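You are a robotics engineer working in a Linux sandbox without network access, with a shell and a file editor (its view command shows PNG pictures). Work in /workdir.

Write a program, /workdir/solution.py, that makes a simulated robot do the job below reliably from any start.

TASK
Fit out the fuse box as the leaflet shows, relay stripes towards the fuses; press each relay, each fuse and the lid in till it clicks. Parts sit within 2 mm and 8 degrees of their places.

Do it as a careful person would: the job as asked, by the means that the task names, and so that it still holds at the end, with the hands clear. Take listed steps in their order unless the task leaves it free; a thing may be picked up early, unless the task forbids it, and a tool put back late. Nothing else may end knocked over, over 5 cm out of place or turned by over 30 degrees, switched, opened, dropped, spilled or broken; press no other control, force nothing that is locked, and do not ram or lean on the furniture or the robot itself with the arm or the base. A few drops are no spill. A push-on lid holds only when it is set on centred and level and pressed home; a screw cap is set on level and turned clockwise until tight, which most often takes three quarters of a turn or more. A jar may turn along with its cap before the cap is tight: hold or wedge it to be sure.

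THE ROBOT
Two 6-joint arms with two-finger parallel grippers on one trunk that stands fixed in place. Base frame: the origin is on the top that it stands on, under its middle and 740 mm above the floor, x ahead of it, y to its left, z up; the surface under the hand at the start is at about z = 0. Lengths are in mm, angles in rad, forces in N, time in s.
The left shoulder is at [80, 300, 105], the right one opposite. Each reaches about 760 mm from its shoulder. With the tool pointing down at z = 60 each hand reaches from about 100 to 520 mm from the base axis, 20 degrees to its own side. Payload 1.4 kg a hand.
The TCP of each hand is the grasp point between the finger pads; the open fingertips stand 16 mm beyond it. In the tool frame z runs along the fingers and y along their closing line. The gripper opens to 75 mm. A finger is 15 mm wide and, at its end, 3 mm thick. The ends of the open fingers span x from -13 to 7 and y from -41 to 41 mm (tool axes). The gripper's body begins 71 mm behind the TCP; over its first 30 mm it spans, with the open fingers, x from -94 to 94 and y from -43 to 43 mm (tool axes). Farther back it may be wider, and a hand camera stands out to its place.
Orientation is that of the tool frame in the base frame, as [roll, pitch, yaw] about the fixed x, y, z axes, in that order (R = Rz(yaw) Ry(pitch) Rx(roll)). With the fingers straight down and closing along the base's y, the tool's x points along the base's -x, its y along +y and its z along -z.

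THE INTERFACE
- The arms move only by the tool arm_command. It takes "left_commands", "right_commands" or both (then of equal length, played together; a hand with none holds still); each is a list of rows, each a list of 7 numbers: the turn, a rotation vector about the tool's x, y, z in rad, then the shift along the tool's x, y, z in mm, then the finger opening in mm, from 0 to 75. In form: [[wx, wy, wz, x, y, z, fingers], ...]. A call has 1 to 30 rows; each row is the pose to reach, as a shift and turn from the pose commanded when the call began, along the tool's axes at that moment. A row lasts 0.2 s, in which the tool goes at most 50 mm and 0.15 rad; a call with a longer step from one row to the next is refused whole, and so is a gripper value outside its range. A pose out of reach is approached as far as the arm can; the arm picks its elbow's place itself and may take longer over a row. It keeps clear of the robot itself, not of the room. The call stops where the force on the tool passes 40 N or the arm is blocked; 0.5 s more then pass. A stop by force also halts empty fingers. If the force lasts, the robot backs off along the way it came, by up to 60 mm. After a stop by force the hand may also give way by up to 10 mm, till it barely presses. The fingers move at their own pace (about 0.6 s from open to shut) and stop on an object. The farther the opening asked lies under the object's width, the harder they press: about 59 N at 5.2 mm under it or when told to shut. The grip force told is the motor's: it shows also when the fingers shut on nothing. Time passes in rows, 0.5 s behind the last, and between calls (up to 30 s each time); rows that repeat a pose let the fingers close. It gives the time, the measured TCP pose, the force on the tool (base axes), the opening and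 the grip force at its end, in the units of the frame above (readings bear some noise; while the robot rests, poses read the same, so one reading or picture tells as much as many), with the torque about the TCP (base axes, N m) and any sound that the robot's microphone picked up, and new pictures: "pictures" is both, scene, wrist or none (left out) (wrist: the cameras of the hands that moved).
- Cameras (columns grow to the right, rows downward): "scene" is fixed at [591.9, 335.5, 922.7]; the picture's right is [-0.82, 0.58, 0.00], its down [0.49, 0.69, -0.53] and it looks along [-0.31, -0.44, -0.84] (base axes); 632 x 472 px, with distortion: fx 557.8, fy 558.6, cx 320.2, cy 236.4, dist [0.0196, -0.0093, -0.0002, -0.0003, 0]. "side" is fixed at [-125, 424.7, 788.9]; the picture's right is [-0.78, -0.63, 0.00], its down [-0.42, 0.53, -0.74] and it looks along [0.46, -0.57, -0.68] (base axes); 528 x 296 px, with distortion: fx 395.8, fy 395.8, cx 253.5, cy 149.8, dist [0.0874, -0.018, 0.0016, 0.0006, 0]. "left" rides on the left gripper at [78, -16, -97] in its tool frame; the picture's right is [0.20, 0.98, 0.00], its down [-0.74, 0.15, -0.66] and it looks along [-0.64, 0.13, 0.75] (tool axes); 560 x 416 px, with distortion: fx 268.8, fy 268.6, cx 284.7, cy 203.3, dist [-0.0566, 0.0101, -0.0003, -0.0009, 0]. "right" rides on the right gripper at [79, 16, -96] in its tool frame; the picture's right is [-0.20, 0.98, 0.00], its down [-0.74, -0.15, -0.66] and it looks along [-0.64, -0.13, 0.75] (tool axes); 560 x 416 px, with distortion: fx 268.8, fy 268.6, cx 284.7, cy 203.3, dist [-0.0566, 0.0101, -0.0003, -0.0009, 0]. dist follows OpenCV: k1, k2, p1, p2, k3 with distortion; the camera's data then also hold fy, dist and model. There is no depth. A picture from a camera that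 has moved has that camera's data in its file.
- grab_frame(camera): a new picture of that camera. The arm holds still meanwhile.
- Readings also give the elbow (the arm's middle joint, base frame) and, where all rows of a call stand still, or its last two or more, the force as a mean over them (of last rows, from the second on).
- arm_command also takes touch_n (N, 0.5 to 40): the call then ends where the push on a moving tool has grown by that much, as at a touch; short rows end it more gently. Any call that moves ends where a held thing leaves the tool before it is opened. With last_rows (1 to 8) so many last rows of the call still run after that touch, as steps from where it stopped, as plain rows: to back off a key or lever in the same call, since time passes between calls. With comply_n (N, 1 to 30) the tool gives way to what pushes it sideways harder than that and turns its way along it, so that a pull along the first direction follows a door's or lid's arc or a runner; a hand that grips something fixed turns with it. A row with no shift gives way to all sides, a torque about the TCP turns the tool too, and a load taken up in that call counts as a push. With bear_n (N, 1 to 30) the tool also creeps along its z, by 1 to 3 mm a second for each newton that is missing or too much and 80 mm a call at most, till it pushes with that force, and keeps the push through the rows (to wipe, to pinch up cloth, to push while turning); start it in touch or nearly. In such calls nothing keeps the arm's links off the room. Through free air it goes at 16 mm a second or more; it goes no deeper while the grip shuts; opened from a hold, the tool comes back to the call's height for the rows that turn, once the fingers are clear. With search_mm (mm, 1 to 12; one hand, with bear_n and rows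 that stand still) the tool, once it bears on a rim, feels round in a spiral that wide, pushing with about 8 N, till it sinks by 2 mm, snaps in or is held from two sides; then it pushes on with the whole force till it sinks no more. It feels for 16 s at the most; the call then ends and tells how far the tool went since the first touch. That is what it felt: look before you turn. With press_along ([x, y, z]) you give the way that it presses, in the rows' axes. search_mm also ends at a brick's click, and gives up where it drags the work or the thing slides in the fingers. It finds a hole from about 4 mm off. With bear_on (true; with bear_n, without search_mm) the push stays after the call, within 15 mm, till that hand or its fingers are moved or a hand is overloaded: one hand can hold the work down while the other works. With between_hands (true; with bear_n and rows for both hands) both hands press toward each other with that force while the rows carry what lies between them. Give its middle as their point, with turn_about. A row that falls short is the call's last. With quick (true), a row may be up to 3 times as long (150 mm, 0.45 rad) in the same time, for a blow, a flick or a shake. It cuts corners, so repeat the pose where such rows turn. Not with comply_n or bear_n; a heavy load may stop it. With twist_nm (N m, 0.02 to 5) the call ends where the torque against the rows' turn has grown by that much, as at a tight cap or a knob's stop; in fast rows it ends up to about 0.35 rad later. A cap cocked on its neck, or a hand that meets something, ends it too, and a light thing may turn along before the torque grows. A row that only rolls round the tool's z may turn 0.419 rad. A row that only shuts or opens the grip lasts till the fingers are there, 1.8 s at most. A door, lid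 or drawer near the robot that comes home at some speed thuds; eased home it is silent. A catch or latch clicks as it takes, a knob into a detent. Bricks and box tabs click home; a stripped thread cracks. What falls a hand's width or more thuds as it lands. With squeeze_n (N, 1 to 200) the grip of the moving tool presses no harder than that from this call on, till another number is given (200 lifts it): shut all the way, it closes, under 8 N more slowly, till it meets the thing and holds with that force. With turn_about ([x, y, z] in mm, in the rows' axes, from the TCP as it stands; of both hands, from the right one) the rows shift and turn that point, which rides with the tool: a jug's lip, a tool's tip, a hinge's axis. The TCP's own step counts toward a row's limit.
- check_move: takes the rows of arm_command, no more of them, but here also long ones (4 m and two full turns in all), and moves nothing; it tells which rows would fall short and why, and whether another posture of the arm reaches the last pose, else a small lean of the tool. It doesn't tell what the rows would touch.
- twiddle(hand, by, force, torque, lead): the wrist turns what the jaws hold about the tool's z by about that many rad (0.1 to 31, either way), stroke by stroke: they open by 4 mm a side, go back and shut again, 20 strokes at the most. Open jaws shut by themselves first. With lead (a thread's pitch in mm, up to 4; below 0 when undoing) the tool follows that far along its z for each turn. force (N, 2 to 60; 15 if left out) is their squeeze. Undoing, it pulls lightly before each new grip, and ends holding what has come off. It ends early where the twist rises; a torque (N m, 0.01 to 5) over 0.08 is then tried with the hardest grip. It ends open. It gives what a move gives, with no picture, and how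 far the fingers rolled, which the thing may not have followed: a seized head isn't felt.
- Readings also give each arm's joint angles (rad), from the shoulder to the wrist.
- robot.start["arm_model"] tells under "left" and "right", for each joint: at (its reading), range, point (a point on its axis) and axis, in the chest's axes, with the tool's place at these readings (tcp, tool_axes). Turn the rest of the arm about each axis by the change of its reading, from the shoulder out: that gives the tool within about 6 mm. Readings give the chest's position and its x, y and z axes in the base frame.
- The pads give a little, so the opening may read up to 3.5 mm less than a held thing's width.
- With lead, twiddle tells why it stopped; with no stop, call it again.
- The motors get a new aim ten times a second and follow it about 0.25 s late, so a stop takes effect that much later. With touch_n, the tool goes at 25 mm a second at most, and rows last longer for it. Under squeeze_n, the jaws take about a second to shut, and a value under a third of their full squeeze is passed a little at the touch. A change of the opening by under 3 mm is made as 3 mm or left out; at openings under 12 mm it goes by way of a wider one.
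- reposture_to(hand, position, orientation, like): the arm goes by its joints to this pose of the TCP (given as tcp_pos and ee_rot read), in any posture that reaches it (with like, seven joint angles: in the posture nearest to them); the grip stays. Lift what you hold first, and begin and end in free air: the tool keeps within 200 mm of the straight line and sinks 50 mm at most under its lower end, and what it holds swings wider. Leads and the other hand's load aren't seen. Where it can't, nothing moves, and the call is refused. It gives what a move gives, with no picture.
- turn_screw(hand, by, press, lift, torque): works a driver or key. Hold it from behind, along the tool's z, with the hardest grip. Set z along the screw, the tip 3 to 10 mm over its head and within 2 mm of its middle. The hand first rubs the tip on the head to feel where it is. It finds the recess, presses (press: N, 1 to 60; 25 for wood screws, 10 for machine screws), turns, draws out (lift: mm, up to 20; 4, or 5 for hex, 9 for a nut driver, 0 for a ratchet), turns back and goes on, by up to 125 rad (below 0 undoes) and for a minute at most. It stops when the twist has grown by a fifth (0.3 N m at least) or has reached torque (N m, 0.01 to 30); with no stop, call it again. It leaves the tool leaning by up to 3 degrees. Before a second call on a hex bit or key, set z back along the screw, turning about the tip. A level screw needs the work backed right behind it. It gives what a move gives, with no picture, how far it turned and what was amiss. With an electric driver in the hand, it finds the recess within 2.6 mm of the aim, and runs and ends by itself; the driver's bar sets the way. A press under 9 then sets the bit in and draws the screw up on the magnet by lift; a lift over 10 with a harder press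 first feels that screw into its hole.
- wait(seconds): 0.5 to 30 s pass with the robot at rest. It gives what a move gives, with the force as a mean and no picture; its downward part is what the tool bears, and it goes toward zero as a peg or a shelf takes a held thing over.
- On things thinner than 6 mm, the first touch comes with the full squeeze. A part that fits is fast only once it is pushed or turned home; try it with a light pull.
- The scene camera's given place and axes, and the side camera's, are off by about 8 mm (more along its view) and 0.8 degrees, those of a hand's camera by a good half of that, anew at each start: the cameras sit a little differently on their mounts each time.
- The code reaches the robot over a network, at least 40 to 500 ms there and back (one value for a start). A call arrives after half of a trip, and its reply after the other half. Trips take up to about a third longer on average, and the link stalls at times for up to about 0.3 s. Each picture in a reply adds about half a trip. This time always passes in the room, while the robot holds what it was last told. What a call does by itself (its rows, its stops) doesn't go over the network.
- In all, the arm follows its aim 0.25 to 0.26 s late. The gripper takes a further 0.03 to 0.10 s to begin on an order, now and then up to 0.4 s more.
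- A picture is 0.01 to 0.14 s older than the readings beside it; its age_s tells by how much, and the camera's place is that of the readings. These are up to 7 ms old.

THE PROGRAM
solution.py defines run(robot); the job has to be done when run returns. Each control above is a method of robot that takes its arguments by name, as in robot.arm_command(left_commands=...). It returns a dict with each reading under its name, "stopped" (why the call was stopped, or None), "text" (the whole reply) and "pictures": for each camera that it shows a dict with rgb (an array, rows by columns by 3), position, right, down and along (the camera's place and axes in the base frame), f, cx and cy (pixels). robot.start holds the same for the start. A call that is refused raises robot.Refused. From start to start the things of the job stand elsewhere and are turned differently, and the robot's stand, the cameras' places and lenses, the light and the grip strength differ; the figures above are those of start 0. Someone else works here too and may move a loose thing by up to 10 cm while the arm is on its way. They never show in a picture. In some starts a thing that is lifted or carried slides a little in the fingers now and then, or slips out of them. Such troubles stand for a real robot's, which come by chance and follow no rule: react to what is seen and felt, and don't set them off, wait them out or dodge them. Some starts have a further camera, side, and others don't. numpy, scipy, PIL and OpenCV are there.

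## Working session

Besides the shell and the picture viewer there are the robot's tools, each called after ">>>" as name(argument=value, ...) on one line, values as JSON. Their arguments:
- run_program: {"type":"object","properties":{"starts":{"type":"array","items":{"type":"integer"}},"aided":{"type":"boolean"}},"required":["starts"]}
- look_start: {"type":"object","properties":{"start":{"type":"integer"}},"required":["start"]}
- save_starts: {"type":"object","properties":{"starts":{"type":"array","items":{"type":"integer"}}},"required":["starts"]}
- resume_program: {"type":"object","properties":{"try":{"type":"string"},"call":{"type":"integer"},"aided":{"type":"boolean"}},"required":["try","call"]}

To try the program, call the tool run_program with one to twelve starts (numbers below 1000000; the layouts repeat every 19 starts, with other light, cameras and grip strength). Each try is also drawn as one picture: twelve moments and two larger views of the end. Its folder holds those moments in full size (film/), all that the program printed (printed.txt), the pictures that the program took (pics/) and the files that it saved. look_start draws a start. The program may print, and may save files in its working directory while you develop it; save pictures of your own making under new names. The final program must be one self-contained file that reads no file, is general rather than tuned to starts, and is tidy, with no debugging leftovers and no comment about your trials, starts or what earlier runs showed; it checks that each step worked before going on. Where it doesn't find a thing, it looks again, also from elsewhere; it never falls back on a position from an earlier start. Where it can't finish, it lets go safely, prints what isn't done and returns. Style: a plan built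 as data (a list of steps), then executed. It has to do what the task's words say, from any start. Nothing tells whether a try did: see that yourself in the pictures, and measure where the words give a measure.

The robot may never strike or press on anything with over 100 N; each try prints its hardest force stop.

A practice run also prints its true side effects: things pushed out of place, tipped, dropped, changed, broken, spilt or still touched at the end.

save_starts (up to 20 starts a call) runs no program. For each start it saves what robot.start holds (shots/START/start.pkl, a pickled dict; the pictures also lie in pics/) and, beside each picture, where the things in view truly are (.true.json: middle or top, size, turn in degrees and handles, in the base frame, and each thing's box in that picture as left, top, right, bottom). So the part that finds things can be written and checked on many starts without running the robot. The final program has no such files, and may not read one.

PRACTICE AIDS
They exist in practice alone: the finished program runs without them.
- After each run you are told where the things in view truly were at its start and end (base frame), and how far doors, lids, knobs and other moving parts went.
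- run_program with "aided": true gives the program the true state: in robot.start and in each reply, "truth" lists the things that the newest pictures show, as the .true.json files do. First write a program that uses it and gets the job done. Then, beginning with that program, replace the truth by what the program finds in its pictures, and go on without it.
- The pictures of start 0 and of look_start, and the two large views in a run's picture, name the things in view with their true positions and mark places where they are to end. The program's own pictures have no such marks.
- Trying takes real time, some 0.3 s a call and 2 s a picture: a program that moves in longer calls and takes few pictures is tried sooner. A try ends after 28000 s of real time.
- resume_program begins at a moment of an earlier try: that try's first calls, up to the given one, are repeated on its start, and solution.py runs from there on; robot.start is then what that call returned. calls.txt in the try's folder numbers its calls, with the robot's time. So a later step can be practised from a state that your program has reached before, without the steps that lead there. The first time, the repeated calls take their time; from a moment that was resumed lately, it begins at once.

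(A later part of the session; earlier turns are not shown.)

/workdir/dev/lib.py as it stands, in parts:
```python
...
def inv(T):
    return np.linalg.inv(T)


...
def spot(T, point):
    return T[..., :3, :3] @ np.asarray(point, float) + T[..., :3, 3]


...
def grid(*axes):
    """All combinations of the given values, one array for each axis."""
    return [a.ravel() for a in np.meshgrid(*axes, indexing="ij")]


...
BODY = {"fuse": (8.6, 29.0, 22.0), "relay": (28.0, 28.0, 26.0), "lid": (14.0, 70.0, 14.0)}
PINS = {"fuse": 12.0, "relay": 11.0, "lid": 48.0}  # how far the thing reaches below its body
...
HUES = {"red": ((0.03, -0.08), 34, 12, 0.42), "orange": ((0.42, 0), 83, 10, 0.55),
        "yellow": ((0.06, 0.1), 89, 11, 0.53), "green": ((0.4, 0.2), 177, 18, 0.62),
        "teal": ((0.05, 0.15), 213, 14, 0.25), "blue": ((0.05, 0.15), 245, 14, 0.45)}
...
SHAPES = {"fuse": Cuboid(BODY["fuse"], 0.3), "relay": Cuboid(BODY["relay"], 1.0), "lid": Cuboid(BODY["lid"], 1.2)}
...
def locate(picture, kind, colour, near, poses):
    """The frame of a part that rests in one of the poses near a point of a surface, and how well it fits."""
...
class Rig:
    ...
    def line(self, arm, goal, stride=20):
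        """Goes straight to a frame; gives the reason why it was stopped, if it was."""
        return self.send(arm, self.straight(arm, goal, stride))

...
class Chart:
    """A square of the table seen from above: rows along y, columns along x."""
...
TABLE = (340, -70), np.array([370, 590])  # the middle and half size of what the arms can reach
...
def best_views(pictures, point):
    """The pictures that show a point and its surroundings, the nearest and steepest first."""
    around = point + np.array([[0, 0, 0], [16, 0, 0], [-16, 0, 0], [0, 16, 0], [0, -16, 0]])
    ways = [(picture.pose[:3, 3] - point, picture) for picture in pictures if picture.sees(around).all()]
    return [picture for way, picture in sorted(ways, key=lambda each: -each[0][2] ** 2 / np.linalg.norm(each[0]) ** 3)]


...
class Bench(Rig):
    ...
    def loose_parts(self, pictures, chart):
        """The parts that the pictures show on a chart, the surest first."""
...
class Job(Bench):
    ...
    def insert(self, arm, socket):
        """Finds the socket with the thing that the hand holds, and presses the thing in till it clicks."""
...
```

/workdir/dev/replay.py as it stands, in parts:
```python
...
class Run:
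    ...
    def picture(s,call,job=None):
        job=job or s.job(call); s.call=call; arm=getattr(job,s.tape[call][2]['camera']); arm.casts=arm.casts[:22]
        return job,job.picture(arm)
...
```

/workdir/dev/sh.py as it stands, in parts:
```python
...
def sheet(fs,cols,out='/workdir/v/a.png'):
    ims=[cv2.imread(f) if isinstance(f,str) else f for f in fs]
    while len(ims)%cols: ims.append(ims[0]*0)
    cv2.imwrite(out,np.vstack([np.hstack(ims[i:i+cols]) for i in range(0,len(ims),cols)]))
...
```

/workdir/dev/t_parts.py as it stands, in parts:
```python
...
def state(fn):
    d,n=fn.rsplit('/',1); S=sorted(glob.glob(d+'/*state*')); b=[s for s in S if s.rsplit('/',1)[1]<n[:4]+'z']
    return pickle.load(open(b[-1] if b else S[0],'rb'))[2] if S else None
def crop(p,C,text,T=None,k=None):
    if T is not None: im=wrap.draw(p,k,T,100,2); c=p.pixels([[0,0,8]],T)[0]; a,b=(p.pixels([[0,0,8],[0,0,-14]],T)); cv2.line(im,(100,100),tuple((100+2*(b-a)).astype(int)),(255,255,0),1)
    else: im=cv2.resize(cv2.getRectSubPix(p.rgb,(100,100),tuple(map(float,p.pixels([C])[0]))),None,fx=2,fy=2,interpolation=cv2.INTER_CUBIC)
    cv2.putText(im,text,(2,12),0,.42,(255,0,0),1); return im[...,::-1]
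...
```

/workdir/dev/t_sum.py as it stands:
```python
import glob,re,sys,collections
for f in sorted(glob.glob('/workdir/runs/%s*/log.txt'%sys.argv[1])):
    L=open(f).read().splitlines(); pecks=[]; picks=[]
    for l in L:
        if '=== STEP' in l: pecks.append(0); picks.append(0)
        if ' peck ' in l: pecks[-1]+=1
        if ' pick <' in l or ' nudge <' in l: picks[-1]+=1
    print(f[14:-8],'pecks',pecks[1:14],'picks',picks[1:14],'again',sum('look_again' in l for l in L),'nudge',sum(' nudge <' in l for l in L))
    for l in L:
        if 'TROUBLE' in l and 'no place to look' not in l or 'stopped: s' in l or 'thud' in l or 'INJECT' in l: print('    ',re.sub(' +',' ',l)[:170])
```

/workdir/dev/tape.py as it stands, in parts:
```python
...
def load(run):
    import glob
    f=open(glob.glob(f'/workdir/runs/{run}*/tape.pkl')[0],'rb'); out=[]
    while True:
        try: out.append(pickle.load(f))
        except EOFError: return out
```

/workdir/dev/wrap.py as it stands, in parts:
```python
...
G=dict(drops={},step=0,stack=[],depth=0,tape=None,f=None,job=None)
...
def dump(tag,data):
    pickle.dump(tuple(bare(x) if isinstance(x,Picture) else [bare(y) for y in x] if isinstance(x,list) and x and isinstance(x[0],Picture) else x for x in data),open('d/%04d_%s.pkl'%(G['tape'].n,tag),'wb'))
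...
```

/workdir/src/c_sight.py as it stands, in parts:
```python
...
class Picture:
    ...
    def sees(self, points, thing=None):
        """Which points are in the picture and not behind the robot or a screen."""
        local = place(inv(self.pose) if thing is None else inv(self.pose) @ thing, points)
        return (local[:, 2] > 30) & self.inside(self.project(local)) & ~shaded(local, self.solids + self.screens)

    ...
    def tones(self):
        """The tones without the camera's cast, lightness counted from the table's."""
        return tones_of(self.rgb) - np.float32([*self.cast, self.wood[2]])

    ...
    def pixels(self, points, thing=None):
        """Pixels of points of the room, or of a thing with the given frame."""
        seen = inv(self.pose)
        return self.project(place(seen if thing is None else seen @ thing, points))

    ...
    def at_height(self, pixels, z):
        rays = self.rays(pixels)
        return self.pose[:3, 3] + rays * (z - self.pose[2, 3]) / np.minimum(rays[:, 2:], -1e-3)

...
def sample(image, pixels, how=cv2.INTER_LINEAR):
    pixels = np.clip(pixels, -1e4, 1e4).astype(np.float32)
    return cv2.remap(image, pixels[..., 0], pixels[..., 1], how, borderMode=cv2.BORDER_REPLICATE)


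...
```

View /workdir/v/a.png

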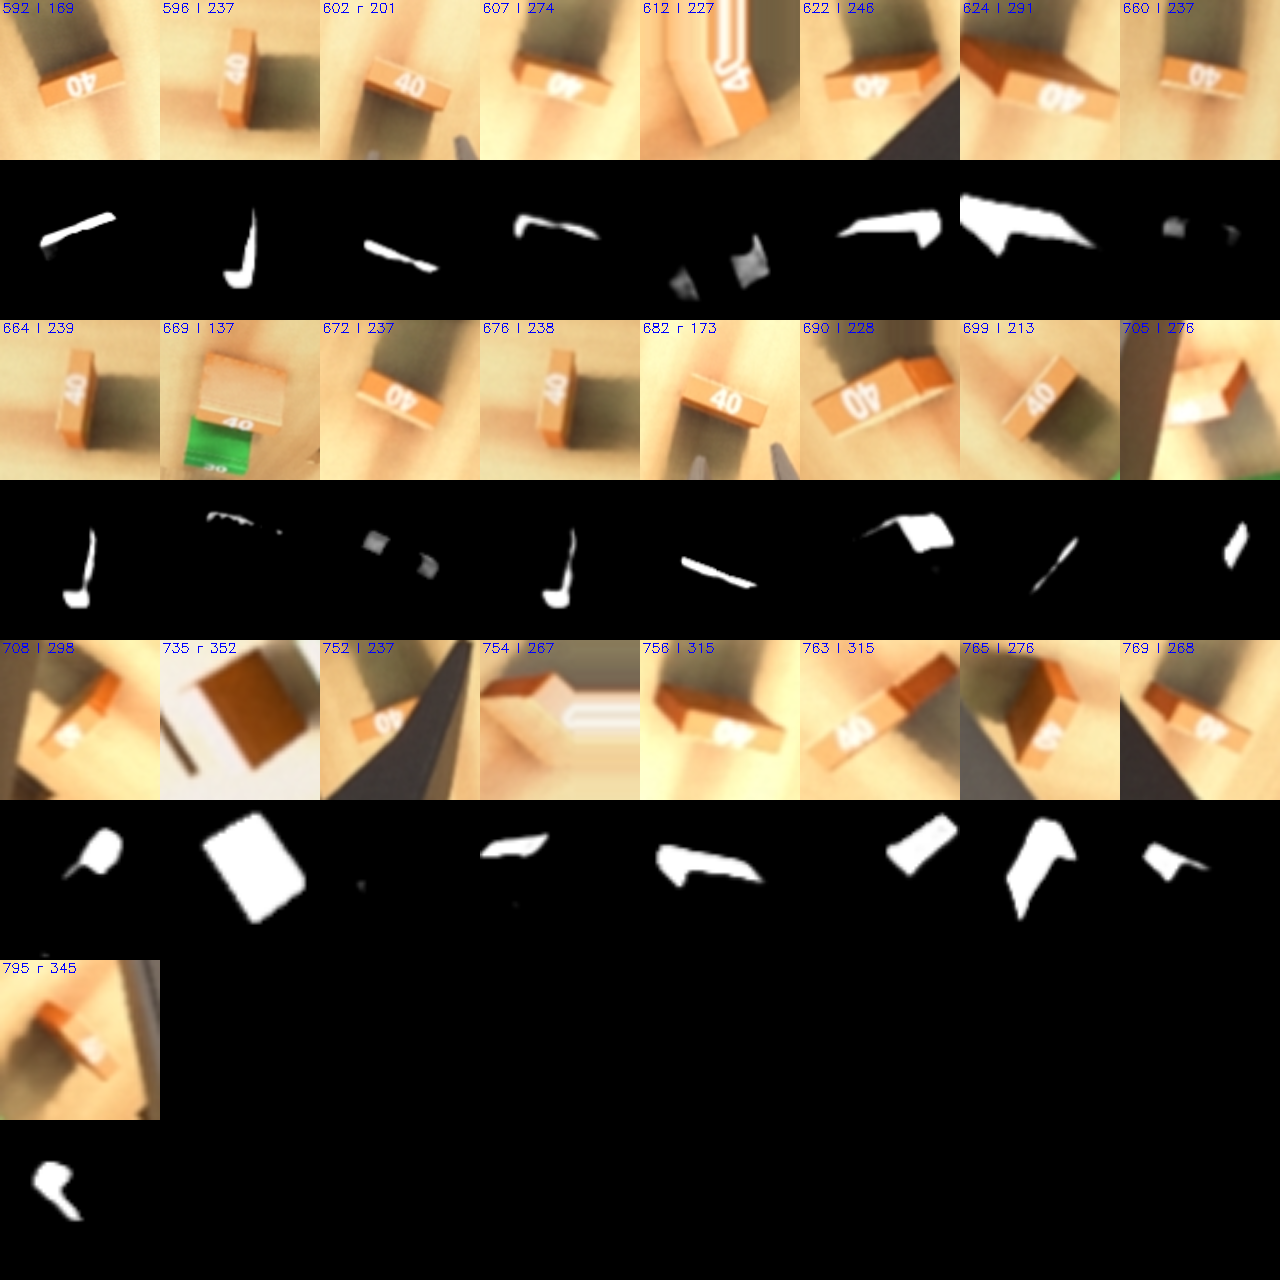

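```bash
cd /workdir; sed -n 1,200p dev/wrap.py | cut -c1-260 | grep -n "loose\|dump" ; cat > dev/t_tone.py <<'EOF'
"""gather tones of the faces of true fuses, and of what is round them"""
import sys,pickle,glob; sys.path.insert(0,'/workdir/dev')
from wrap import *
from multiprocessing import Pool
def one(fn):
    try: pics,corner,found,holder,box,truth=pickle.load(open(fn,'rb'))
    except Exception: return []
    if len(pics)>1 or not truth: return []
    p=pics[0]; out=[]; run=fn.split('/')[-3]
    for part in found:
        if part.kind!='fuse' or part.fit<0.38: continue
        C=spot(part.T,[0,0,(BODY['fuse'][2]-PINS['fuse'])/2])
        if not any(t['name']==str(part) and np.hypot(*(C-t['centre'])[:2])<6 for t in truth): continue
        if not p.sees(SHAPES['fuse'].rim,part.T).all(): continue
        h=SHAPES['fuse'].half; m=SHAPES['fuse'].middle
        eye=spot(inv(part.T),p.pose[:3,3])-m
        for ax in range(3):
            s=np.sign(eye[ax])
            if abs(eye[ax])/np.linalg.norm(eye)<0.3: continue
            g=[np.linspace(-1,1,7)*(h[i]-1.6) if i!=ax else [s*h[ax]] for i in range(3)]
            P=np.stack(grid(*g),-1)+m; px=p.pixels(P,part.T)
            t=sample(p.tones,px[None])[0]; rgb=sample(p.rgb,px[None])[0]
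            k=np.argsort(t[:,1])[len(t)*2//3]
            out.append((run,part.colour,t[k],rgb[k],p.wood,p.cast,part.sunk,part.fit))
    return out
if __name__=='__main__':
    fs=sorted(sum([glob.glob(f'/workdir/runs/{r}*/d/*loose*') for r in sys.argv[1].split(',')],[]))
    R=sum(Pool(2).map(one,fs,4),[]); pickle.dump(R,open('/workdir/v/tones.pkl','wb')); print(len(R))
EOF
time python3 dev/t_tone.py 030,031,032,033,034,035,037,039; du -sh runs; df -h /workdir | tail -1
```

```text
14:            pickle.dump((s.n,name,kw,{k:v for k,v in r.items() if k!='pictures'}),s.f); s.f.flush()
73:        keep('held%d'%play,draw(p,thing.kind,tool@T,before=tool@thing.T),'%.2f'%s); dump('held',(p,thing.colour,thing.T,tool)); return T,s
76:        keep('offer',draw(p,thing.kind,T,before=T0),'%.2f'%s); dump('offer',(p,thing.colour,T0)); return T,s
83:            log('follow moved',d6(inv(T0)@thing.T),show(thing),true_near(thing.colour,thing.middle)); keep('follow',draw(G['pic'],thing.kind,thing.T,before=T0)); dump('follow',(G['pic'],thing.colour,T0))
100:        G['seat']=None; G['seat']=r=sight(s,arm,socket); dump('sight',(G['pic'],s.box,socket,arm.load.colour,arm.load.T,arm.tool)); return r
105:    lp=Job.loose_parts
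106:    def loose(s,pictures,chart):
107:        r=lp(s,pictures,chart); dump('loose',(pictures,chart.corner,[(p.colour,p.T,p.fit) for p in r],s.holder,s.box,G['tape'].truth)); return r
108:    Job.loose_parts=loose
119:def dump(tag,data):
120:    pickle.dump(tuple(bare(x) if isinstance(x,Picture) else [bare(y) for y in x] if isinstance(x,list) and x and isinstance(x[0],Picture) else x for x in data),open('d/%04d_%s.pkl'%(G['tape'].n,tag),'wb'))
121:lib.dump=dump
127:    pickle.dump((k,t.n,job),open(key(t.last),'wb')); pickle.dump((k,t.n,job),open('d/%04d_state%d.pkl'%(t.n,k),'wb')); job.robot=t
18G	runs
/dev/vda        252G   19G   63G  24% /multiprocessing.pool.RemoteTraceback: 
"""
Traceback (most recent call last):
  File "/workdir/dev/t_tone.py", line 11, in one
    if part.kind!='fuse' or part.fit<0.38: continue
       ^^^^^^^^^
AttributeError: 'tuple' object has no attribute 'kind'
"""

The above exception was the direct cause of the following exception:

Traceback (most recent call last):
  File "/workdir/dev/t_tone.py", line 28, in <module>
    R=sum(Pool(2).map(one,fs,4),[]); pickle.dump(R,open('/workdir/v/tones.pkl','wb')); print(len(R))
          ~~~~~~~~~~~^^^^^^^^^^
AttributeError: 'tuple' object has no attribute 'kind'

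real	0m3.265s
user	0m0.805s
sys	0m0.805s
```

```bash
cd /workdir; sed -i 's/    for part in found:/    for part in [Thing(*f) for f in found]:/' dev/t_tone.py; time python3 dev/t_tone.py 030,031,032,033,034,035,037,039
cat > dev/t_tone2.py <<'EOF'
import pickle,numpy as np,cv2
R=pickle.load(open('/workdir/v/tones.pkl','rb'))
col={'red':(0,0,255),'orange':(0,140,255),'yellow':(0,200,200),'green':(0,160,0),'blue':(255,0,0)}
def plot(fx,fy,rx,ry,lab):
    im=np.full((600,600,3),255,np.uint8)
    P=lambda x,y:(int((x-rx[0])/(rx[1]-rx[0])*600),int(600-(y-ry[0])/(ry[1]-ry[0])*600))
    for v in np.arange(-3,8,0.2):
        cv2.line(im,P(v,-9),P(v,9),(225,)*3); cv2.line(im,P(-9,v),P(9,v),(225,)*3)
        cv2.putText(im,'%.1f'%v,(P(v,0)[0],595),0,.3,(0,0,0)); cv2.putText(im,'%.1f'%v,(0,P(0,v)[1]),0,.3,(0,0,0))
    for r in R:
        cv2.circle(im,P(fx(r[2],r),fy(r[2],r)),2,col[r[1]],-1)
        w=np.r_[r[4][:2]-r[5],0]; cv2.circle(im,P(fx(w,r),fy(w,r)),1,(80,80,80),-1)
    cv2.putText(im,lab,(30,15),0,.5,(0,0,0)); return im
a=plot(lambda t,r:t[0],lambda t,r:t[1],(-0.3,1.5),(0,2.2),'red/warm')
b=plot(lambda t,r:t[2]+r[4][2],lambda t,r:t[1],(3,5.8),(0,2.2),'abs light/warm')
c=plot(lambda t,r:t[2]+r[4][2],lambda t,r:t[0],(3,5.8),(-.3,1.5),'abs light/red')
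d=plot(lambda t,r:t[2],lambda t,r:t[0],(-2,1),(-.3,1.5),'rel light/red')
cv2.imwrite('/workdir/v/a.png',np.vstack([np.hstack([a,b]),np.hstack([c,d])]))
EOF
python3 dev/t_tone2.py
```

```text
2510
real	0m25.184s
user	0m40.184s
sys	0m2.018s
```

View /workdir/v/a.png

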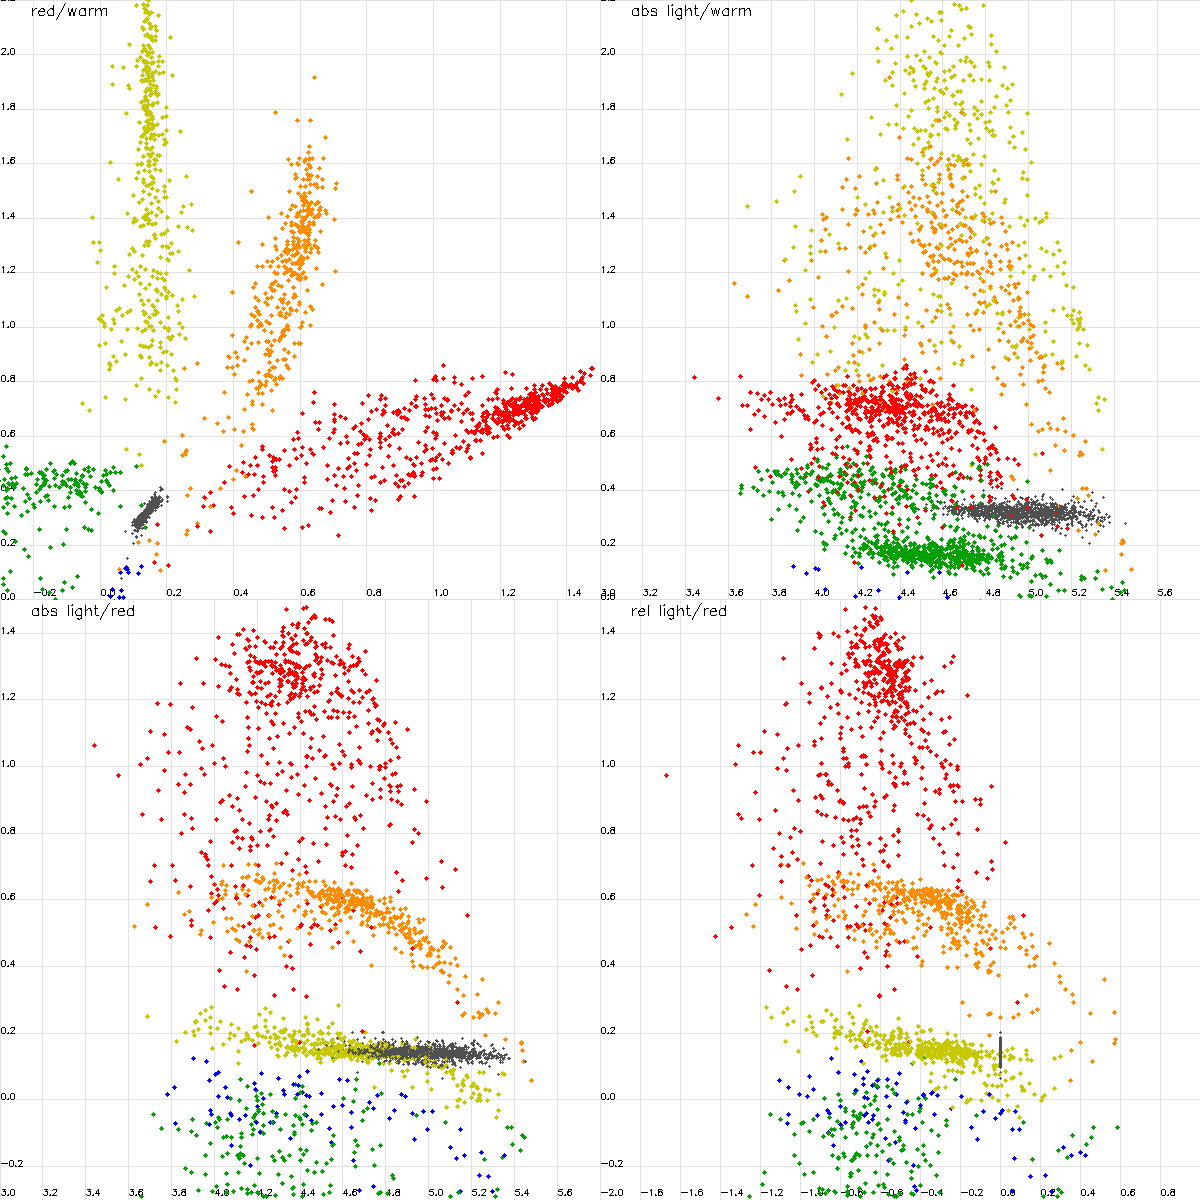

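```bash
cd /workdir; cat > dev/t_tone3.py <<'EOF'
import sys,pickle,glob; sys.path.insert(0,'/workdir/dev')
from wrap import *
from multiprocessing import Pool
EX=np.arange(-.1,.9,.01); EY=np.arange(0,1.2,.012)
def one(fn):
    pics,corner,found,holder,box,truth=pickle.load(open(fn,'rb'))
    H=np.zeros((2,len(EX)-1,len(EY)-1))
    if len(pics)>1 or not truth: return H
    p=pics[0]; m=p.free>0; m=m.astype(np.uint8)
    for t in truth:
        if t['name'].split()[0] in('orange','red','yellow'):
            C=np.array(t['centre'],float); d=np.linalg.norm(C-p.pose[:3,3]); u=p.pixels(C[None])[0]
            cv2.circle(m,tuple(np.clip(u,-999,1999).astype(int).tolist()),int(268*34/d),0,-1)
    rows,cols=np.nonzero(m[::2,::2]); px=np.c_[cols,rows]*2; G=p.at_height(px,0)
    ok=(G[:,0]<520)&(G[:,0]>100)&(G[:,1]>0)&(G[:,1]<430); t=p.tones[px[ok,1],px[ok,0]]
    for k,sel in enumerate((t[:,2]>-0.15,(t[:,2]<=-0.15)&(t[:,2]>-0.5))):
        H[k]=np.histogram2d(t[sel,0],t[sel,1],(EX,EY))[0]
    return H
if __name__=='__main__':
    fs=sorted(sum([glob.glob(f'/workdir/runs/{r}*/d/*loose*') for r in sys.argv[1].split(',')],[]))
    H=sum(Pool(2).map(one,fs,4)); R=pickle.load(open('/workdir/v/tones.pkl','rb')); ims=[]
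    col={'red':(0,0,255),'orange':(0,140,255),'yellow':(0,200,200),'green':(0,160,0),'blue':(255,0,0)}
    for k in range(2):
        g=255-np.clip(np.log10(H[k]/len(fs)*100+1)*60,0,255); im=cv2.resize(np.dstack([g.T[::-1]]*3).astype(np.uint8),(700,700),interpolation=0)
        P=lambda x,y:(int((x-EX[0])/(EX[-1]-EX[0])*700),int(700-(y-EY[0])/(EY[-1]-EY[0])*700))
        for v in np.arange(0,1.2,.1):
            cv2.putText(im,'%.1f'%v,(P(v,0)[0],695),0,.35,(255,0,0)); cv2.putText(im,'%.1f'%v,(0,P(0,v)[1]),0,.35,(255,0,0))
        for r in R:
            if (r[2][2]>-.15)==(k==0) and r[2][2]>-.5: cv2.circle(im,P(*r[2][:2]),3,col[r[1]],-1)
        ims.append(im)
    cv2.imwrite('/workdir/v/a.png',np.hstack(ims))
EOF
time python3 dev/t_tone3.py 033,034,035,037,039
```

```text
real	0m23.323s
user	0m41.868s
sys	0m3.764s
```

View /workdir/v/a.png

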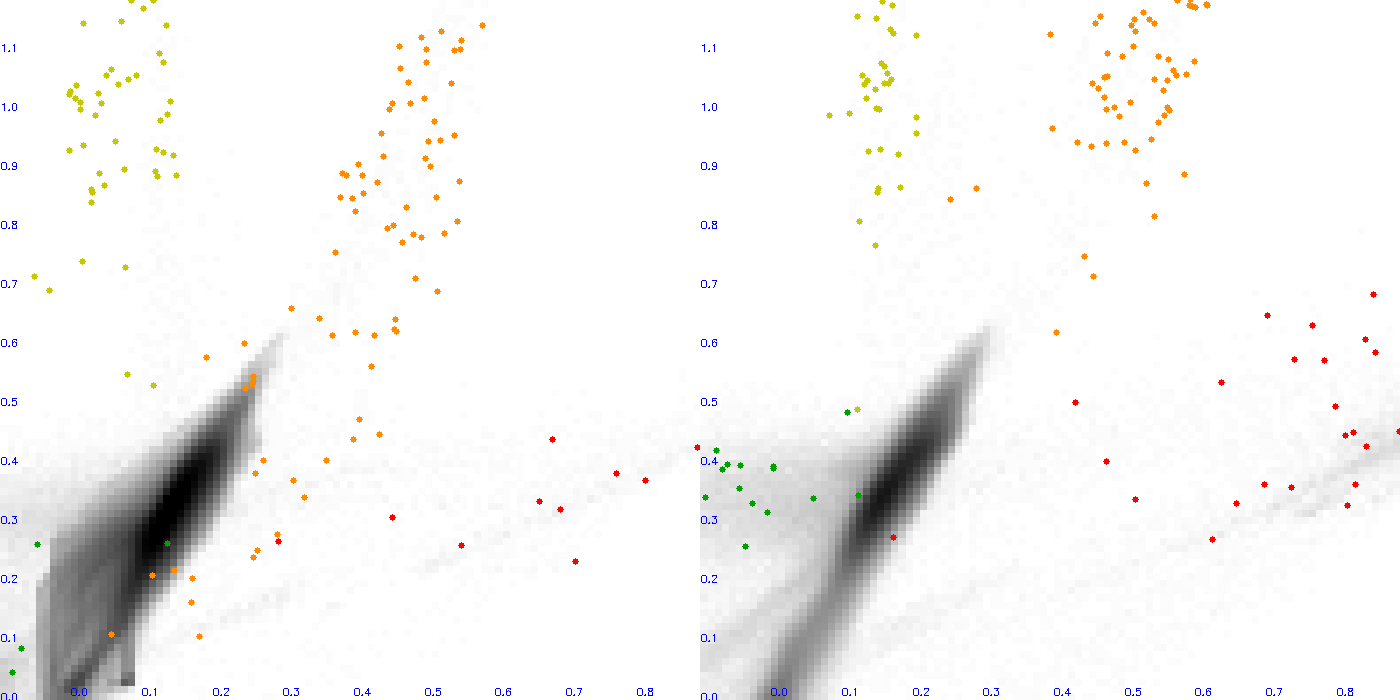

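```bash
cd /workdir; cat > dev/t_or2.py <<'EOF'
import sys; sys.path.insert(0,'/workdir/dev')
from replay import *
np.set_printoptions(precision=2,suppress=True,linewidth=200)
r=Run('039_start112'); 
d=pickle.load(open(r.R+'d/0664_loose.pkl','rb')); T=[f[1] for f in d[2] if f[0]=='orange'][0]
tiles=[]
for c in (592,596,602,660,664,669,672,682,699):
    job,p=r.picture(c)
    T1,s=locate(p,'fuse','orange',T[:3,3],['sunk']); 
    if s<0.3: T1=T
    P=np.array([[0,y,BODY['fuse'][2]] for y in (-11,-9,9,11)],float); px=p.pixels(P,T1)
    Q=np.array([[x,y,0] for x,y in ((-25,0),(25,0),(0,25),(0,-25))],float); qx=p.pixels(Q,T1)
    print(c,round(s,2),'head',sample(p.tones,px[None])[0].round(2).tolist(),sample(p.rgb,px[None])[0][1],'round',sample(p.tones,qx[None])[0].round(2)[[0,2]].tolist(),sample(p.rgb,qx[None])[0][2])
    u,v=p.pixels([[0,0,10]],T1)[0]
    tiles.append(np.vstack([cv2.resize(cv2.getRectSubPix(im,(110,110),(float(u),float(v))),(165,165)) for im in (p.rgb,np.dstack([np.clip(p.tones[...,0]*500,0,255)]*3).astype(np.uint8),np.dstack([np.clip(p.tones[...,1]*300,0,255)]*3).astype(np.uint8))]))
cv2.imwrite('v/a.png',np.hstack(tiles)[...,::-1])
EOF
python3 dev/t_or2.py | sed 's/\([0-9]\.[0-9][0-9]\)[0-9]*/\1/g'; grep -n "cast" src/*.py
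```

```text
592 0.41 head [[0.34, 0.72, -0.15], [0.34, 0.69, -0.15], [0.25, 0.55, -0.05], [0.25, 0.54, -0.05]] [253 171  92] round [[0.11, 0.37, -0.55], [0.05, 0.25, 0.14]] [252 235 178]
596 0.44 head [[0.27, 0.57, -0.05], [0.25, 0.56, -0.03], [0.25, 0.55, -0.03], [0.25, 0.55, -0.03]] [247 183 111] round [[0.10, 0.40, -0.50], [0.07, 0.30, 0.14]] [247 221 161]
602 0.13 head [[0.25, 0.54, -0.05], [0.23, 0.5, -0.05], [0.25, 0.55, -0.05], [0.25, 0.52, -0.03]] [243 183 119] round [[0.20, 0.46, -0.58], [0.07, 0.31, 0.12]] [251 230 172]
660 0.2 head [[0.37, 0.75, -0.11], [0.37, 0.75, -0.11], [0.34, 0.72, -0.09], [0.34, 0.72, -0.10]] [239 157  80] round [[0.09, 0.36, -0.50], [0.10, 0.31, 0.15]] [238 209 151]
664 0.43 head [[0.28, 0.57, -0.05], [0.27, 0.57, -0.05], [0.25, 0.54, -0.01], [0.25, 0.55, -0.02]] [236 172 103] round [[0.11, 0.40, -0.46], [0.07, 0.30, 0.15]] [239 216 157]
669 0.06 head [[0.28, 0.58, -0.03], [0.28, 0.58, -0.03], [0.28, 0.57, -0.03], [0.28, 0.61, -0.05]] [234 169 100] round [[0.15, 0.33, 0.10], [0.09, 0.31, 0.15]] [234 208 149]
672 0.23 head [[0.38, 0.79, -0.14], [0.37, 0.80, -0.14], [0.37, 0.76, -0.12], [0.37, 0.77, -0.14]] [255 166  81] round [[0.10, 0.36, -0.52], [0.10, 0.33, 0.15]] [255 223 160]
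682 0.34 head [[0.25, 0.57, -0.10], [0.25, 0.57, -0.09], [0.23, 0.56, -0.07], [0.23, 0.55, -0.07]] [254 192 117] round [[0.10, 0.18, -0.28], [0.02, 0.28, 0.10]] [253 241 180]
699 0.04 head [[0.33, 0.67, -0.14], [0.33, 0.66, -0.14], [0.30, 0.61, -0.10], [0.28, 0.61, -0.10]] [240 166  92] round [[0.12, 0.44, -0.56], [0.07, 0.30, 0.10]] [241 218 157]
src/a_geo.py:39:    x, y, z = np.broadcast_arrays(x, y, z)
src/c_sight.py:30:        self.cast = np.zeros(2)
src/c_sight.py:58:        return np.median(tones[wooden], 0) if wooden.sum() > 200 else np.array([*WOOD + self.cast, 4.8])
src/c_sight.py:62:        """The tones without the camera's cast, lightness counted from the table's."""
src/c_sight.py:63:        return tones_of(self.rgb) - np.float32([*self.cast, self.wood[2]])
src/d_arm.py:46:        self.casts = []  # the colour cast of its camera's pictures
src/f_rig.py:180:            arm.casts.append(picture.wood[:2] - WOOD)
src/f_rig.py:181:        picture.cast = np.median(arm.casts, 0)
src/g_scene.py:57:        spans = zip(self.corner, np.broadcast_to(half, 2))
src/g_scene.py:62:        points = np.stack(np.broadcast_arrays(self.x, self.y, heights), -1).reshape(-1, 3)
```

View /workdir/v/a.png

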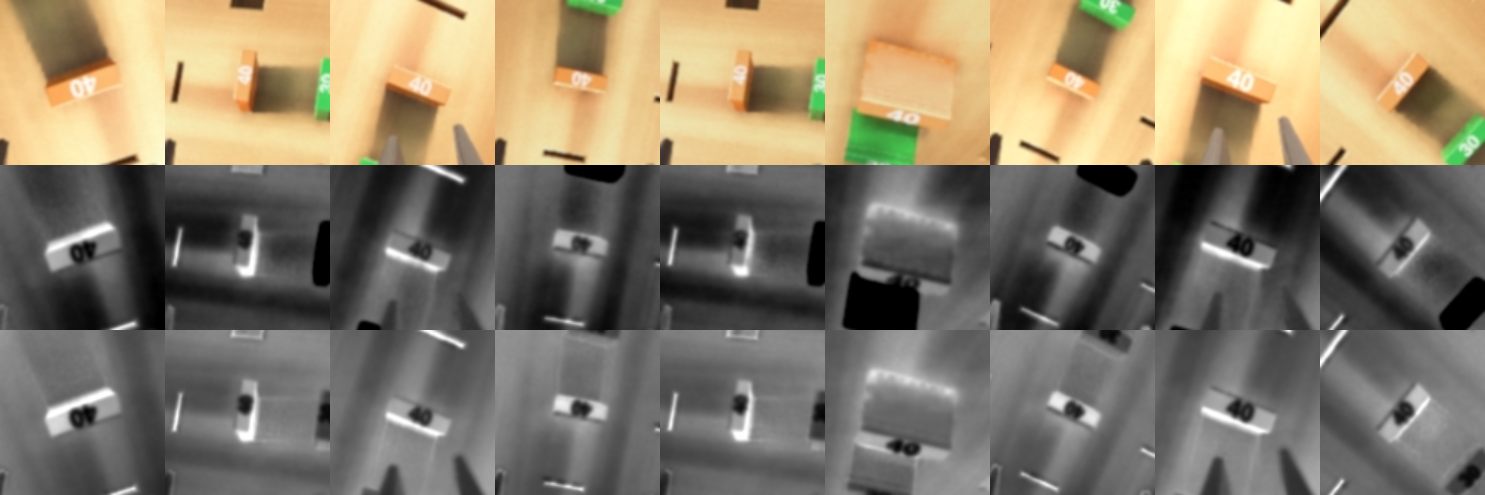

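```bash
cd /workdir; cat > dev/t_or3.py <<'EOF'
"""t_or3.py runs : finding the orange fuse with several wedges"""
import sys,pickle,glob,time; sys.path.insert(0,'/workdir/dev')
from lib import *
import lib,wrap,sh
from t_parts import state,crop
from multiprocessing import Pool
np.set_printoptions(precision=2,suppress=True,linewidth=200)
W=eval(sys.argv[3])
def one(fn):
    pics,corner,found,holder,box,truth=pickle.load(open(fn,'rb'))
    if (len(pics)>1)!=(sys.argv[2]=='multi') or not truth: return []
    job=state(fn)
    if job is None: return []
    job.upset=False; job.holder=holder; job.wanted=lambda:{'orange':1}
    chart=Chart(*TABLE,2) if len(pics)>1 else Chart(corner+139,140,2)
    N=int(fn.split('/')[-1][:4]); tag=fn.split('/')[-3][1:3]+'.'+fn.split('/')[-3][9:]+' %d'%N
    if len(pics)>1:
        tp=open(fn.rsplit('/',2)[0]+'/tape.pkl','rb'); truth=[]
        try:
            while True:
                n,_,_,r=pickle.load(tp)
                if n>N: break
                truth=[t for t in r.get('truth') or [] if t['name']=='orange fuse'] or truth
        except EOFError: pass
    C=[np.array(t['centre'],float) for t in truth if t['name']=='orange fuse' and t['centre'][2]<35]
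    due=bool(C) and bool(best_views(pics,C[0])) and (len(pics)>1 or np.abs(C[0][:2]-corner-140).max()<40)
    out=[]
    for k,w in enumerate(W):
        lib.HUES['orange']=w; parts=job.loose_parts(pics,chart); best=0
        for p in parts:
            if C and np.hypot(*(spot(p.T,[0,0,(BODY['fuse'][2]-PINS['fuse'])/2])-C[0])[:2])<(7 if len(pics)==1 else 16) and (abs(p.T[2,2])>.5)==(C[0][2]>20): best=max(best,p.fit)
            elif best_views(pics,p.middle): out.append((k,'false',p.fit,tag,crop(best_views(pics,p.middle)[0],0,'%s F%.2f'%(tag,p.fit),p.T,p.kind)))
        if due: out.append((k,'due',best,tag,crop(best_views(pics,C[0])[0],C[0],'%s %.2f'%(tag,best)) if best<.46 else None))
    return out
if __name__=='__main__':
    fs=sorted(sum([glob.glob(f'/workdir/runs/{r}*/d/*loose*') for r in sys.argv[1].split(',')],[]))
    R=sum(Pool(2).map(one,fs,2),[]); pickle.dump(R,open('/workdir/v/or3.pkl','wb'))
    for k,w in enumerate(W):
        d=np.array([r[2] for r in R if r[:2]==(k,'due')]); f=np.array([r[2] for r in R if r[:2]==(k,'false')])
        print(w,'due',len(d),'<.3:',(d<.3).sum(),'<.45:',(d<.45).sum(),'pct',np.percentile(d,[5,15,50]),'false',len(f),'>.45:',(f>.45).sum(),'>.55',(f>.55).sum())
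    for kind,o in (('due','a'),('false','b')):
        ims=[r[4] for r in R if r[:2]==(k,kind) and r[4] is not None]
        if ims: sh.sheet(ims[::1+len(ims)//25][:24],8,f'/workdir/v/{o}.png')
EOF
time python3 dev/t_or3.py 033,034,035,037,039 single "[((0.42,0),83,10,0.55),((0.15,0.2),67,12,0.48),((0.15,0.2),67,12,0.36),((0.15,0.2),67,12,0.42)]"
```

```text
((0.42, 0), 83, 10, 0.55) due 108 <.3: 8 <.45: 12 pct [0.   0.63 0.82] false 0 >.45: 0 >.55 0
((0.15, 0.2), 67, 12, 0.48) due 108 <.3: 0 <.45: 3 pct [0.48 0.65 0.81] false 1 >.45: 0 >.55 0
((0.15, 0.2), 67, 12, 0.36) due 108 <.3: 0 <.45: 1 pct [0.59 0.69 0.82] false 4 >.45: 0 >.55 0
((0.15, 0.2), 67, 12, 0.42) due 108 <.3: 0 <.45: 1 pct [0.54 0.69 0.81] false 0 >.45: 0 >.55 0
real	8m28.667s
user	15m24.764s
sys	1m11.146s
```

```bash
cd /workdir; (time python3 dev/t_or3.py 033,034,035,037,039 multi "[((0.42,0),83,10,0.55),((0.15,0.2),67,12,0.42)]") > v/or3_multi.txt 2>&1 ; cat v/or3_multi.txt
```

```text
Still running in the background as job /tmp/bash_jobs.1000/8611f0714c64 (pid 20408).
```

```bash
cd /workdir; python3 dev/t_sum.py 039 | cut -c1-220; awk '/STEP 5 fuse 1/,/STEP 6/' runs/039_start115/log.txt | grep -v "   at \[" | cut -c1-170 | sed -n '/insert/,$p' | head -90
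```

```text
039_start109 pecks [2, 2, 2, 2, 3, 4, 11, 3, 3, 2, 2, 4, 1] picks [2, 2, 2, 1, 1, 1, 1, 1, 1, 2, 2, 1, 1] again 0 nudge 0
039_start110 pecks [2, 2, 2, 2, 4, 5, 3, 8, 4, 2, 3, 2, 1] picks [2, 2, 2, 1, 1, 1, 2, 1, 1, 3, 2, 1, 1] again 0 nudge 0
      647 1208.1 TROUBLE the orange fuse is no longer where it was
039_start111 pecks [3, 4, 2, 2, 4, 4, 4, 2, 3, 5, 2, 2, 1] picks [2, 2, 2, 1, 2, 1, 2, 1, 1, 2, 2, 2, 1] again 0 nudge 1
039_start112 pecks [2, 2, 2, 2, 4, 4, 4, 2, 6, 0] picks [1, 2, 2, 2, 1, 1, 1, 1, 1, 1] again 9 nudge 0
      669 1282.9 TROUBLE the orange fuse is no longer where it was
      803 1548.1 TROUBLE no orange fuse is to be seen
      922 1777.5 TROUBLE no orange fuse is to be seen
     1042 1999.5 TROUBLE no orange fuse is to be seen
     1159 2235.0 TROUBLE no orange fuse is to be seen
039_start113 pecks [2, 2, 2, 4, 4, 2, 2, 4, 4, 2, 4, 2, 1] picks [2, 2, 2, 2, 1, 1, 1, 1, 1, 2, 2, 2, 1] again 0 nudge 0
039_start114 pecks [2, 2, 2, 2, 3, 3, 4, 2, 2, 2, 2, 4, 1] picks [2, 2, 2, 2, 1, 1, 2, 2, 1, 2, 2, 2, 1] again 1 nudge 0
039_start115 pecks [3, 2, 2, 2, 18, 2, 5, 2, 5, 2, 2, 2, 1] picks [1, 2, 3, 1, 1, 1, 1, 2, 1, 2, 2, 3, 1] again 1 nudge 1
      207 425.5 !! arm_command stopped: stopped in row 3 (right hand): the force on the tool passed its limit at 40 N (the readings are from after the stop); the commanded pos
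      239 494.4 TROUBLE the grey relay is no longer where it was
039_start116 pecks [2, 3, 2, 2, 2, 3, 3, 2, 2, 2, 3, 5, 1] picks [2, 2, 2, 1, 1, 1, 2, 1, 1, 2, 2, 1, 1] again 0 nudge 0
      436 894.4 TROUBLE no free way
039_start117 pecks [2, 2, 2, 2, 6, 2, 3, 2, 3, 3, 4, 5, 1] picks [2, 2, 2, 2, 1, 1, 2, 3, 1, 2, 2, 1, 1] again 0 nudge 0
      291 589.6 TROUBLE the teal relay is no longer where it was
039_start118 pecks [2, 2, 2, 2, 2, 2, 3, 2, 3, 3, 2, 2, 1] picks [2, 2, 2, 2, 2, 1, 2, 1, 2, 2, 2, 3, 1] again 0 nudge 1
039_start119 pecks [4, 2, 2, 2, 3, 2, 2, 2, 5, 2, 2, 2, 1] picks [1, 2, 2, 1, 1, 2, 1, 1, 2, 2, 2, 2, 1] again 0 nudge 0
      369 711.6 TROUBLE the yellow fuse is no longer where it was
039_start121 pecks [2, 2, 2, 2, 2, 2, 4, 4, 3, 2, 7, 3, 1] picks [2, 2, 2, 1, 1, 1, 2, 2, 1, 2, 2, 3, 1] again 0 nudge 2
 410  845.9    insert right [   0.     0.     0.  -108.5  -27.     0. ]
 410  845.9      hover right [   0.     0.     0.  -108.5  -27.     0. ]
 412  849.0        held red moved [-0.   0.   0.   0.1  0.   0.1] share 0.60 at [460.9 -87.1 121.6] true red fuse [460. -87. 115.]
 414  853.0        held red moved [-0.  0. -0.  0.  0.  0.] share 0.50 at [460.9 -85.4  80.2] true red fuse [460. -86.  74.]
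 414  853.0        -> [  -0.1   -0.2 -174.3  461.   -85.3   62. ]
 414  853.0      peck right [  -0.1   -0.2 -174.3  461.   -85.3   62. ] [2.2 2.2]
 417  859.3      held red moved [ 0.   0.   0.  -0.1 -0.  -0. ] share 0.57 at [458.8 -87.   73.7] true red fuse [458. -87.  67.]
 417  859.3      felt [ 2.  -0.6 -0. ] mouth moved [0.3 2.1 0.6]
 417  859.3      peck right [  -0.1   -0.3 -174.3  460.9  -87.4   62.7] [0. 0.]
 422  869.6      held red moved [ 0.   0.  -0.   0.  -0.1  0. ] share 0.58 at [461.3 -88.6  73.5] true red fuse [461. -88.  67.]
 422  869.6      felt [-0.   0.6 -0. ] mouth moved [-0.3  0.7 -0.2]
 422  869.6      peck right [  -0.    -0.4 -174.3  461.3  -88.1   62.5] [ 0.  -0.5]
 427  880.0      held red moved [ 0.   0.  -0.  -0.  -0.1 -0. ] share 0.52 at [461.7 -88.5  73.7] true red fuse [461. -89.  67.]
 427  880.0      felt [-1.   1.1  0. ] mouth moved [ 0.6 -0.6  0.2]
 427  880.0      peck right [  -0.1   -0.4 -174.2  460.7  -87.6   62.7] [ 0.2 -0.9]
 432  890.3      held red moved [-0.   0.  -0.  -0.1  0.  -0.1] share 0.54 at [460.4 -87.6  74. ] true red fuse [460. -87.  67.]
 432  890.3      felt [ 0.4 -0.5  0. ] mouth moved [-0.2  0.6  0.3]
 432  890.3      peck right [  -0.1   -0.3 -174.3  460.9  -88.1   63. ] [-0.2 -0.8]
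 437  900.7      held red moved [ 0.   0.  -0.   0.  -0.1  0. ] share 0.55 at [461.  -86.9  73.8] true red fuse [461. -87.  67.]
 437  900.7      felt [-0.6 -0.5 -0. ] mouth moved [ 0.4 -0.7 -0.2]
 437  900.7      peck right [  -0.    -0.3 -174.2  460.4  -87.5   62.8] [ 0.6 -0.5]
 442  911.0      held red moved [ 0.  0. -0.  0. -0.  0.] share 0.54 at [460.3 -87.9  73.7] true red fuse [460. -88.  67.]
 442  911.0      felt [0.2 0.5 0. ] mouth moved [-0.1 -0.1 -0.2]
 442  911.0      peck right [  -0.1   -0.3 -174.2  460.5  -87.4   62.7] [ 0.1 -1.2]
 447  921.4      held red moved [ 0.   0.  -0.  -0.1  0.1 -0. ] share 0.56 at [459.8 -85.9  73.8] true red fuse [460. -87.  67.]
 447  921.4      felt [ 0.6 -1.  -0. ] mouth moved [-0.  -0.5  0.2]
 447  921.4      peck right [  -0.    -0.1 -174.3  460.5  -86.9   62.8] [-0.2 -0.9]
 452  931.7      held red moved [ 0.   0.  -0.   0.  -0.1  0. ] share 0.52 at [460.  -85.8  73.8] true red fuse [460. -87.  67.]
 452  931.7      felt [ 0.3 -1.6  0. ] mouth moved [ 0.1  0.4 -0. ]
 452  931.7      peck right [  -0.1   -0.1 -174.2  460.5  -87.3   62.8] [-0.5 -0.3]
 457  942.1      held red moved [ 0.   0.  -0.   0.1 -0.1  0.1] share 0.52 at [461.1 -86.6  73.7] true red fuse [461. -88.  67.]
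 457  942.1      felt [-0.9  0.1  0. ] mouth moved [ 0.2 -0.8 -0.2]
 457  942.1      peck right [  -0.1   -0.3 -174.2  460.2  -86.6   62.7] [1.  0.1]
 462  952.4      held red moved [-0.   0.  -0.  -0.1  0.  -0.1] share 0.49 at [459.3 -87.6  73.9] true red fuse [459. -88.  67.]
 462  952.4      felt [ 1.4 -0.  -0. ] mouth moved [-0.4  1.   0.3]
 462  952.4      peck right [  -0.    -0.3 -174.2  460.7  -87.5   62.9] [-0.2 -0.5]
 467  962.7      held red moved [ 0.   0.  -0.   0.  -0.1  0. ] share 0.52 at [461.1 -87.7  73.7] true red fuse [461. -89.  67.]
 467  962.7      felt [-0.7  0.8  0. ] mouth moved [ 0.3 -0.5 -0.2]
 468  964.7      hover right [   0.     0.     0.  -108.5  -27.     0. ]
 470  965.8        held red moved [-0.   0.   0.   0.   0.1  0. ] share 0.53 at [460.9 -87.3 120.6] true red fuse [460. -89. 114.]
 472  969.8        held red moved [-0.   0.  -0.   0.   0.1  0. ] share 0.46 at [460.6 -85.1  79.7] true red fuse [461. -86.  73.]
 472  969.8        -> [   0.1   -0.2 -174.3  460.5  -85.2   62.2]
 472  969.8      peck right [   0.1   -0.2 -174.3  460.5  -85.2   62.2] [2.2 2.2]
 475  976.0      held red moved [ 0.   0.   0.  -0.1  0.  -0. ] share 0.49 at [458.3 -87.1  73.7] true red fuse [458. -88.  67.]
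 475  976.0      felt [ 2.5 -0.2  0. ] mouth moved [-0.1  1.8  0.5]
 475  976.0      peck right [   0.1   -0.3 -174.3  460.8  -87.    62.7] [0. 0.]
 480  986.3      held red moved [ 0.   0.  -0.  -0.1 -0.1 -0. ] share 0.51 at [461.1 -87.5  73.9] true red fuse [461. -88.  67.]
 480  986.3      felt [-0.5  0.3  0. ] mouth moved [0.1 0.3 0.2]
 480  986.3      peck right [  -0.    -0.4 -174.2  460.7  -87.3   62.9] [ 0.5 -0.2]
 485  996.7      held red moved [ 0.   0.   0.  -0.   0.2 -0. ] share 0.55 at [459.7 -87.2  73.8] true red fuse [459. -87.  67.]
 485  996.7      felt [ 1.  -0.7 -0. ] mouth moved [-0.   0.5 -0.1]
 485  996.7      peck right [  -0.1   -0.4 -174.3  460.8  -87.8   62.8] [0.2 0. ]
 490 1007.0      held red moved [ 0.   0.  -0.   0.1 -0.2  0.1] share 0.50 at [460.9 -87.9  73.7] true red fuse [461. -89.  67.]
 490 1007.0      felt [-0.5  1.1  0. ] mouth moved [ 0.3 -1.  -0.1]
 490 1007.0      peck right [  -0.1   -0.4 -174.2  460.3  -86.9   62.7] [ 0.3 -0.3]
 495 1017.3      held red moved [ 0.   0.  -0.  -0.1  0.  -0. ] share 0.51 at [459.9 -86.7  74. ] true red fuse [460. -88.  67.]
 495 1017.3      felt [ 0.5 -0.3 -0. ] mouth moved [-0.1  0.1  0.3]
 495 1017.3      peck right [  -0.1   -0.2 -174.2  460.5  -87.    63. ] [-0.  -0.4]
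 500 1027.7      held red moved [ 0.   0.  -0.   0.1 -0.   0.1] share 0.51 at [460.  -87.3  73.8] true red fuse [460. -88.  67.]
 500 1027.7      felt [ 0.7  0.6 -0. ] mouth moved [-0.1 -0.2 -0.2]
 500 1027.7      peck right [  -0.    -0.3 -174.2  460.6  -86.7   62.8] [-0.2 -0.8]
 504 1038.0         !! arm_command stopped: None heard: snap
 506 1042.1    let_go right [   0.     0.     0.  -108.5  -27.     0. ]
 508 1044.8  === STEP 6 fuse 2, yellow
```

```bash
cd /workdir; cat v/or3_multi.txt; python3 - <<'EOF'
import pickle
R=pickle.load(open('/workdir/v/or3.pkl','rb'))
for r in R:
    if r[1]=='false' or r[2]<0.46: print(r[0],r[1],round(r[2],2),r[3],end=' | ')
EOF
```

```text
((0.42, 0), 83, 10, 0.55) due 120 <.3: 8 <.45: 14 pct [0.   0.5  0.74] false 0 >.45: 0 >.55 0
((0.15, 0.2), 67, 12, 0.42) due 120 <.3: 5 <.45: 6 pct [0.49 0.61 0.76] false 0 >.45: 0 >.55 0

real	9m57.359s
user	19m10.830s
sys	0m23.345s
0 due 0.46 35.50 240 | 0 due 0.4 37.108 675 | 0 due 0 37.108 731 | 0 due 0.43 37.46 602 | 0 due 0.44 39.110 85 | 0 due 0 39.112 86 | 1 due 0 39.112 86 | 0 due 0 39.112 747 | 0 due 0 39.112 803 | 1 due 0 39.112 803 | 0 due 0 39.112 864 | 1 due 0 39.112 864 | 0 due 0 39.112 922 | 1 due 0 39.112 922 | 0 due 0 39.112 980 | 0 due 0.31 39.112 1042 | 0 due 0.32 39.112 1104 | 1 due 0.4 39.112 1104 | 0 due 0 39.112 1159 | 1 due 0 39.112 1159 | 0 due 0.38 39.114 234 | 
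```

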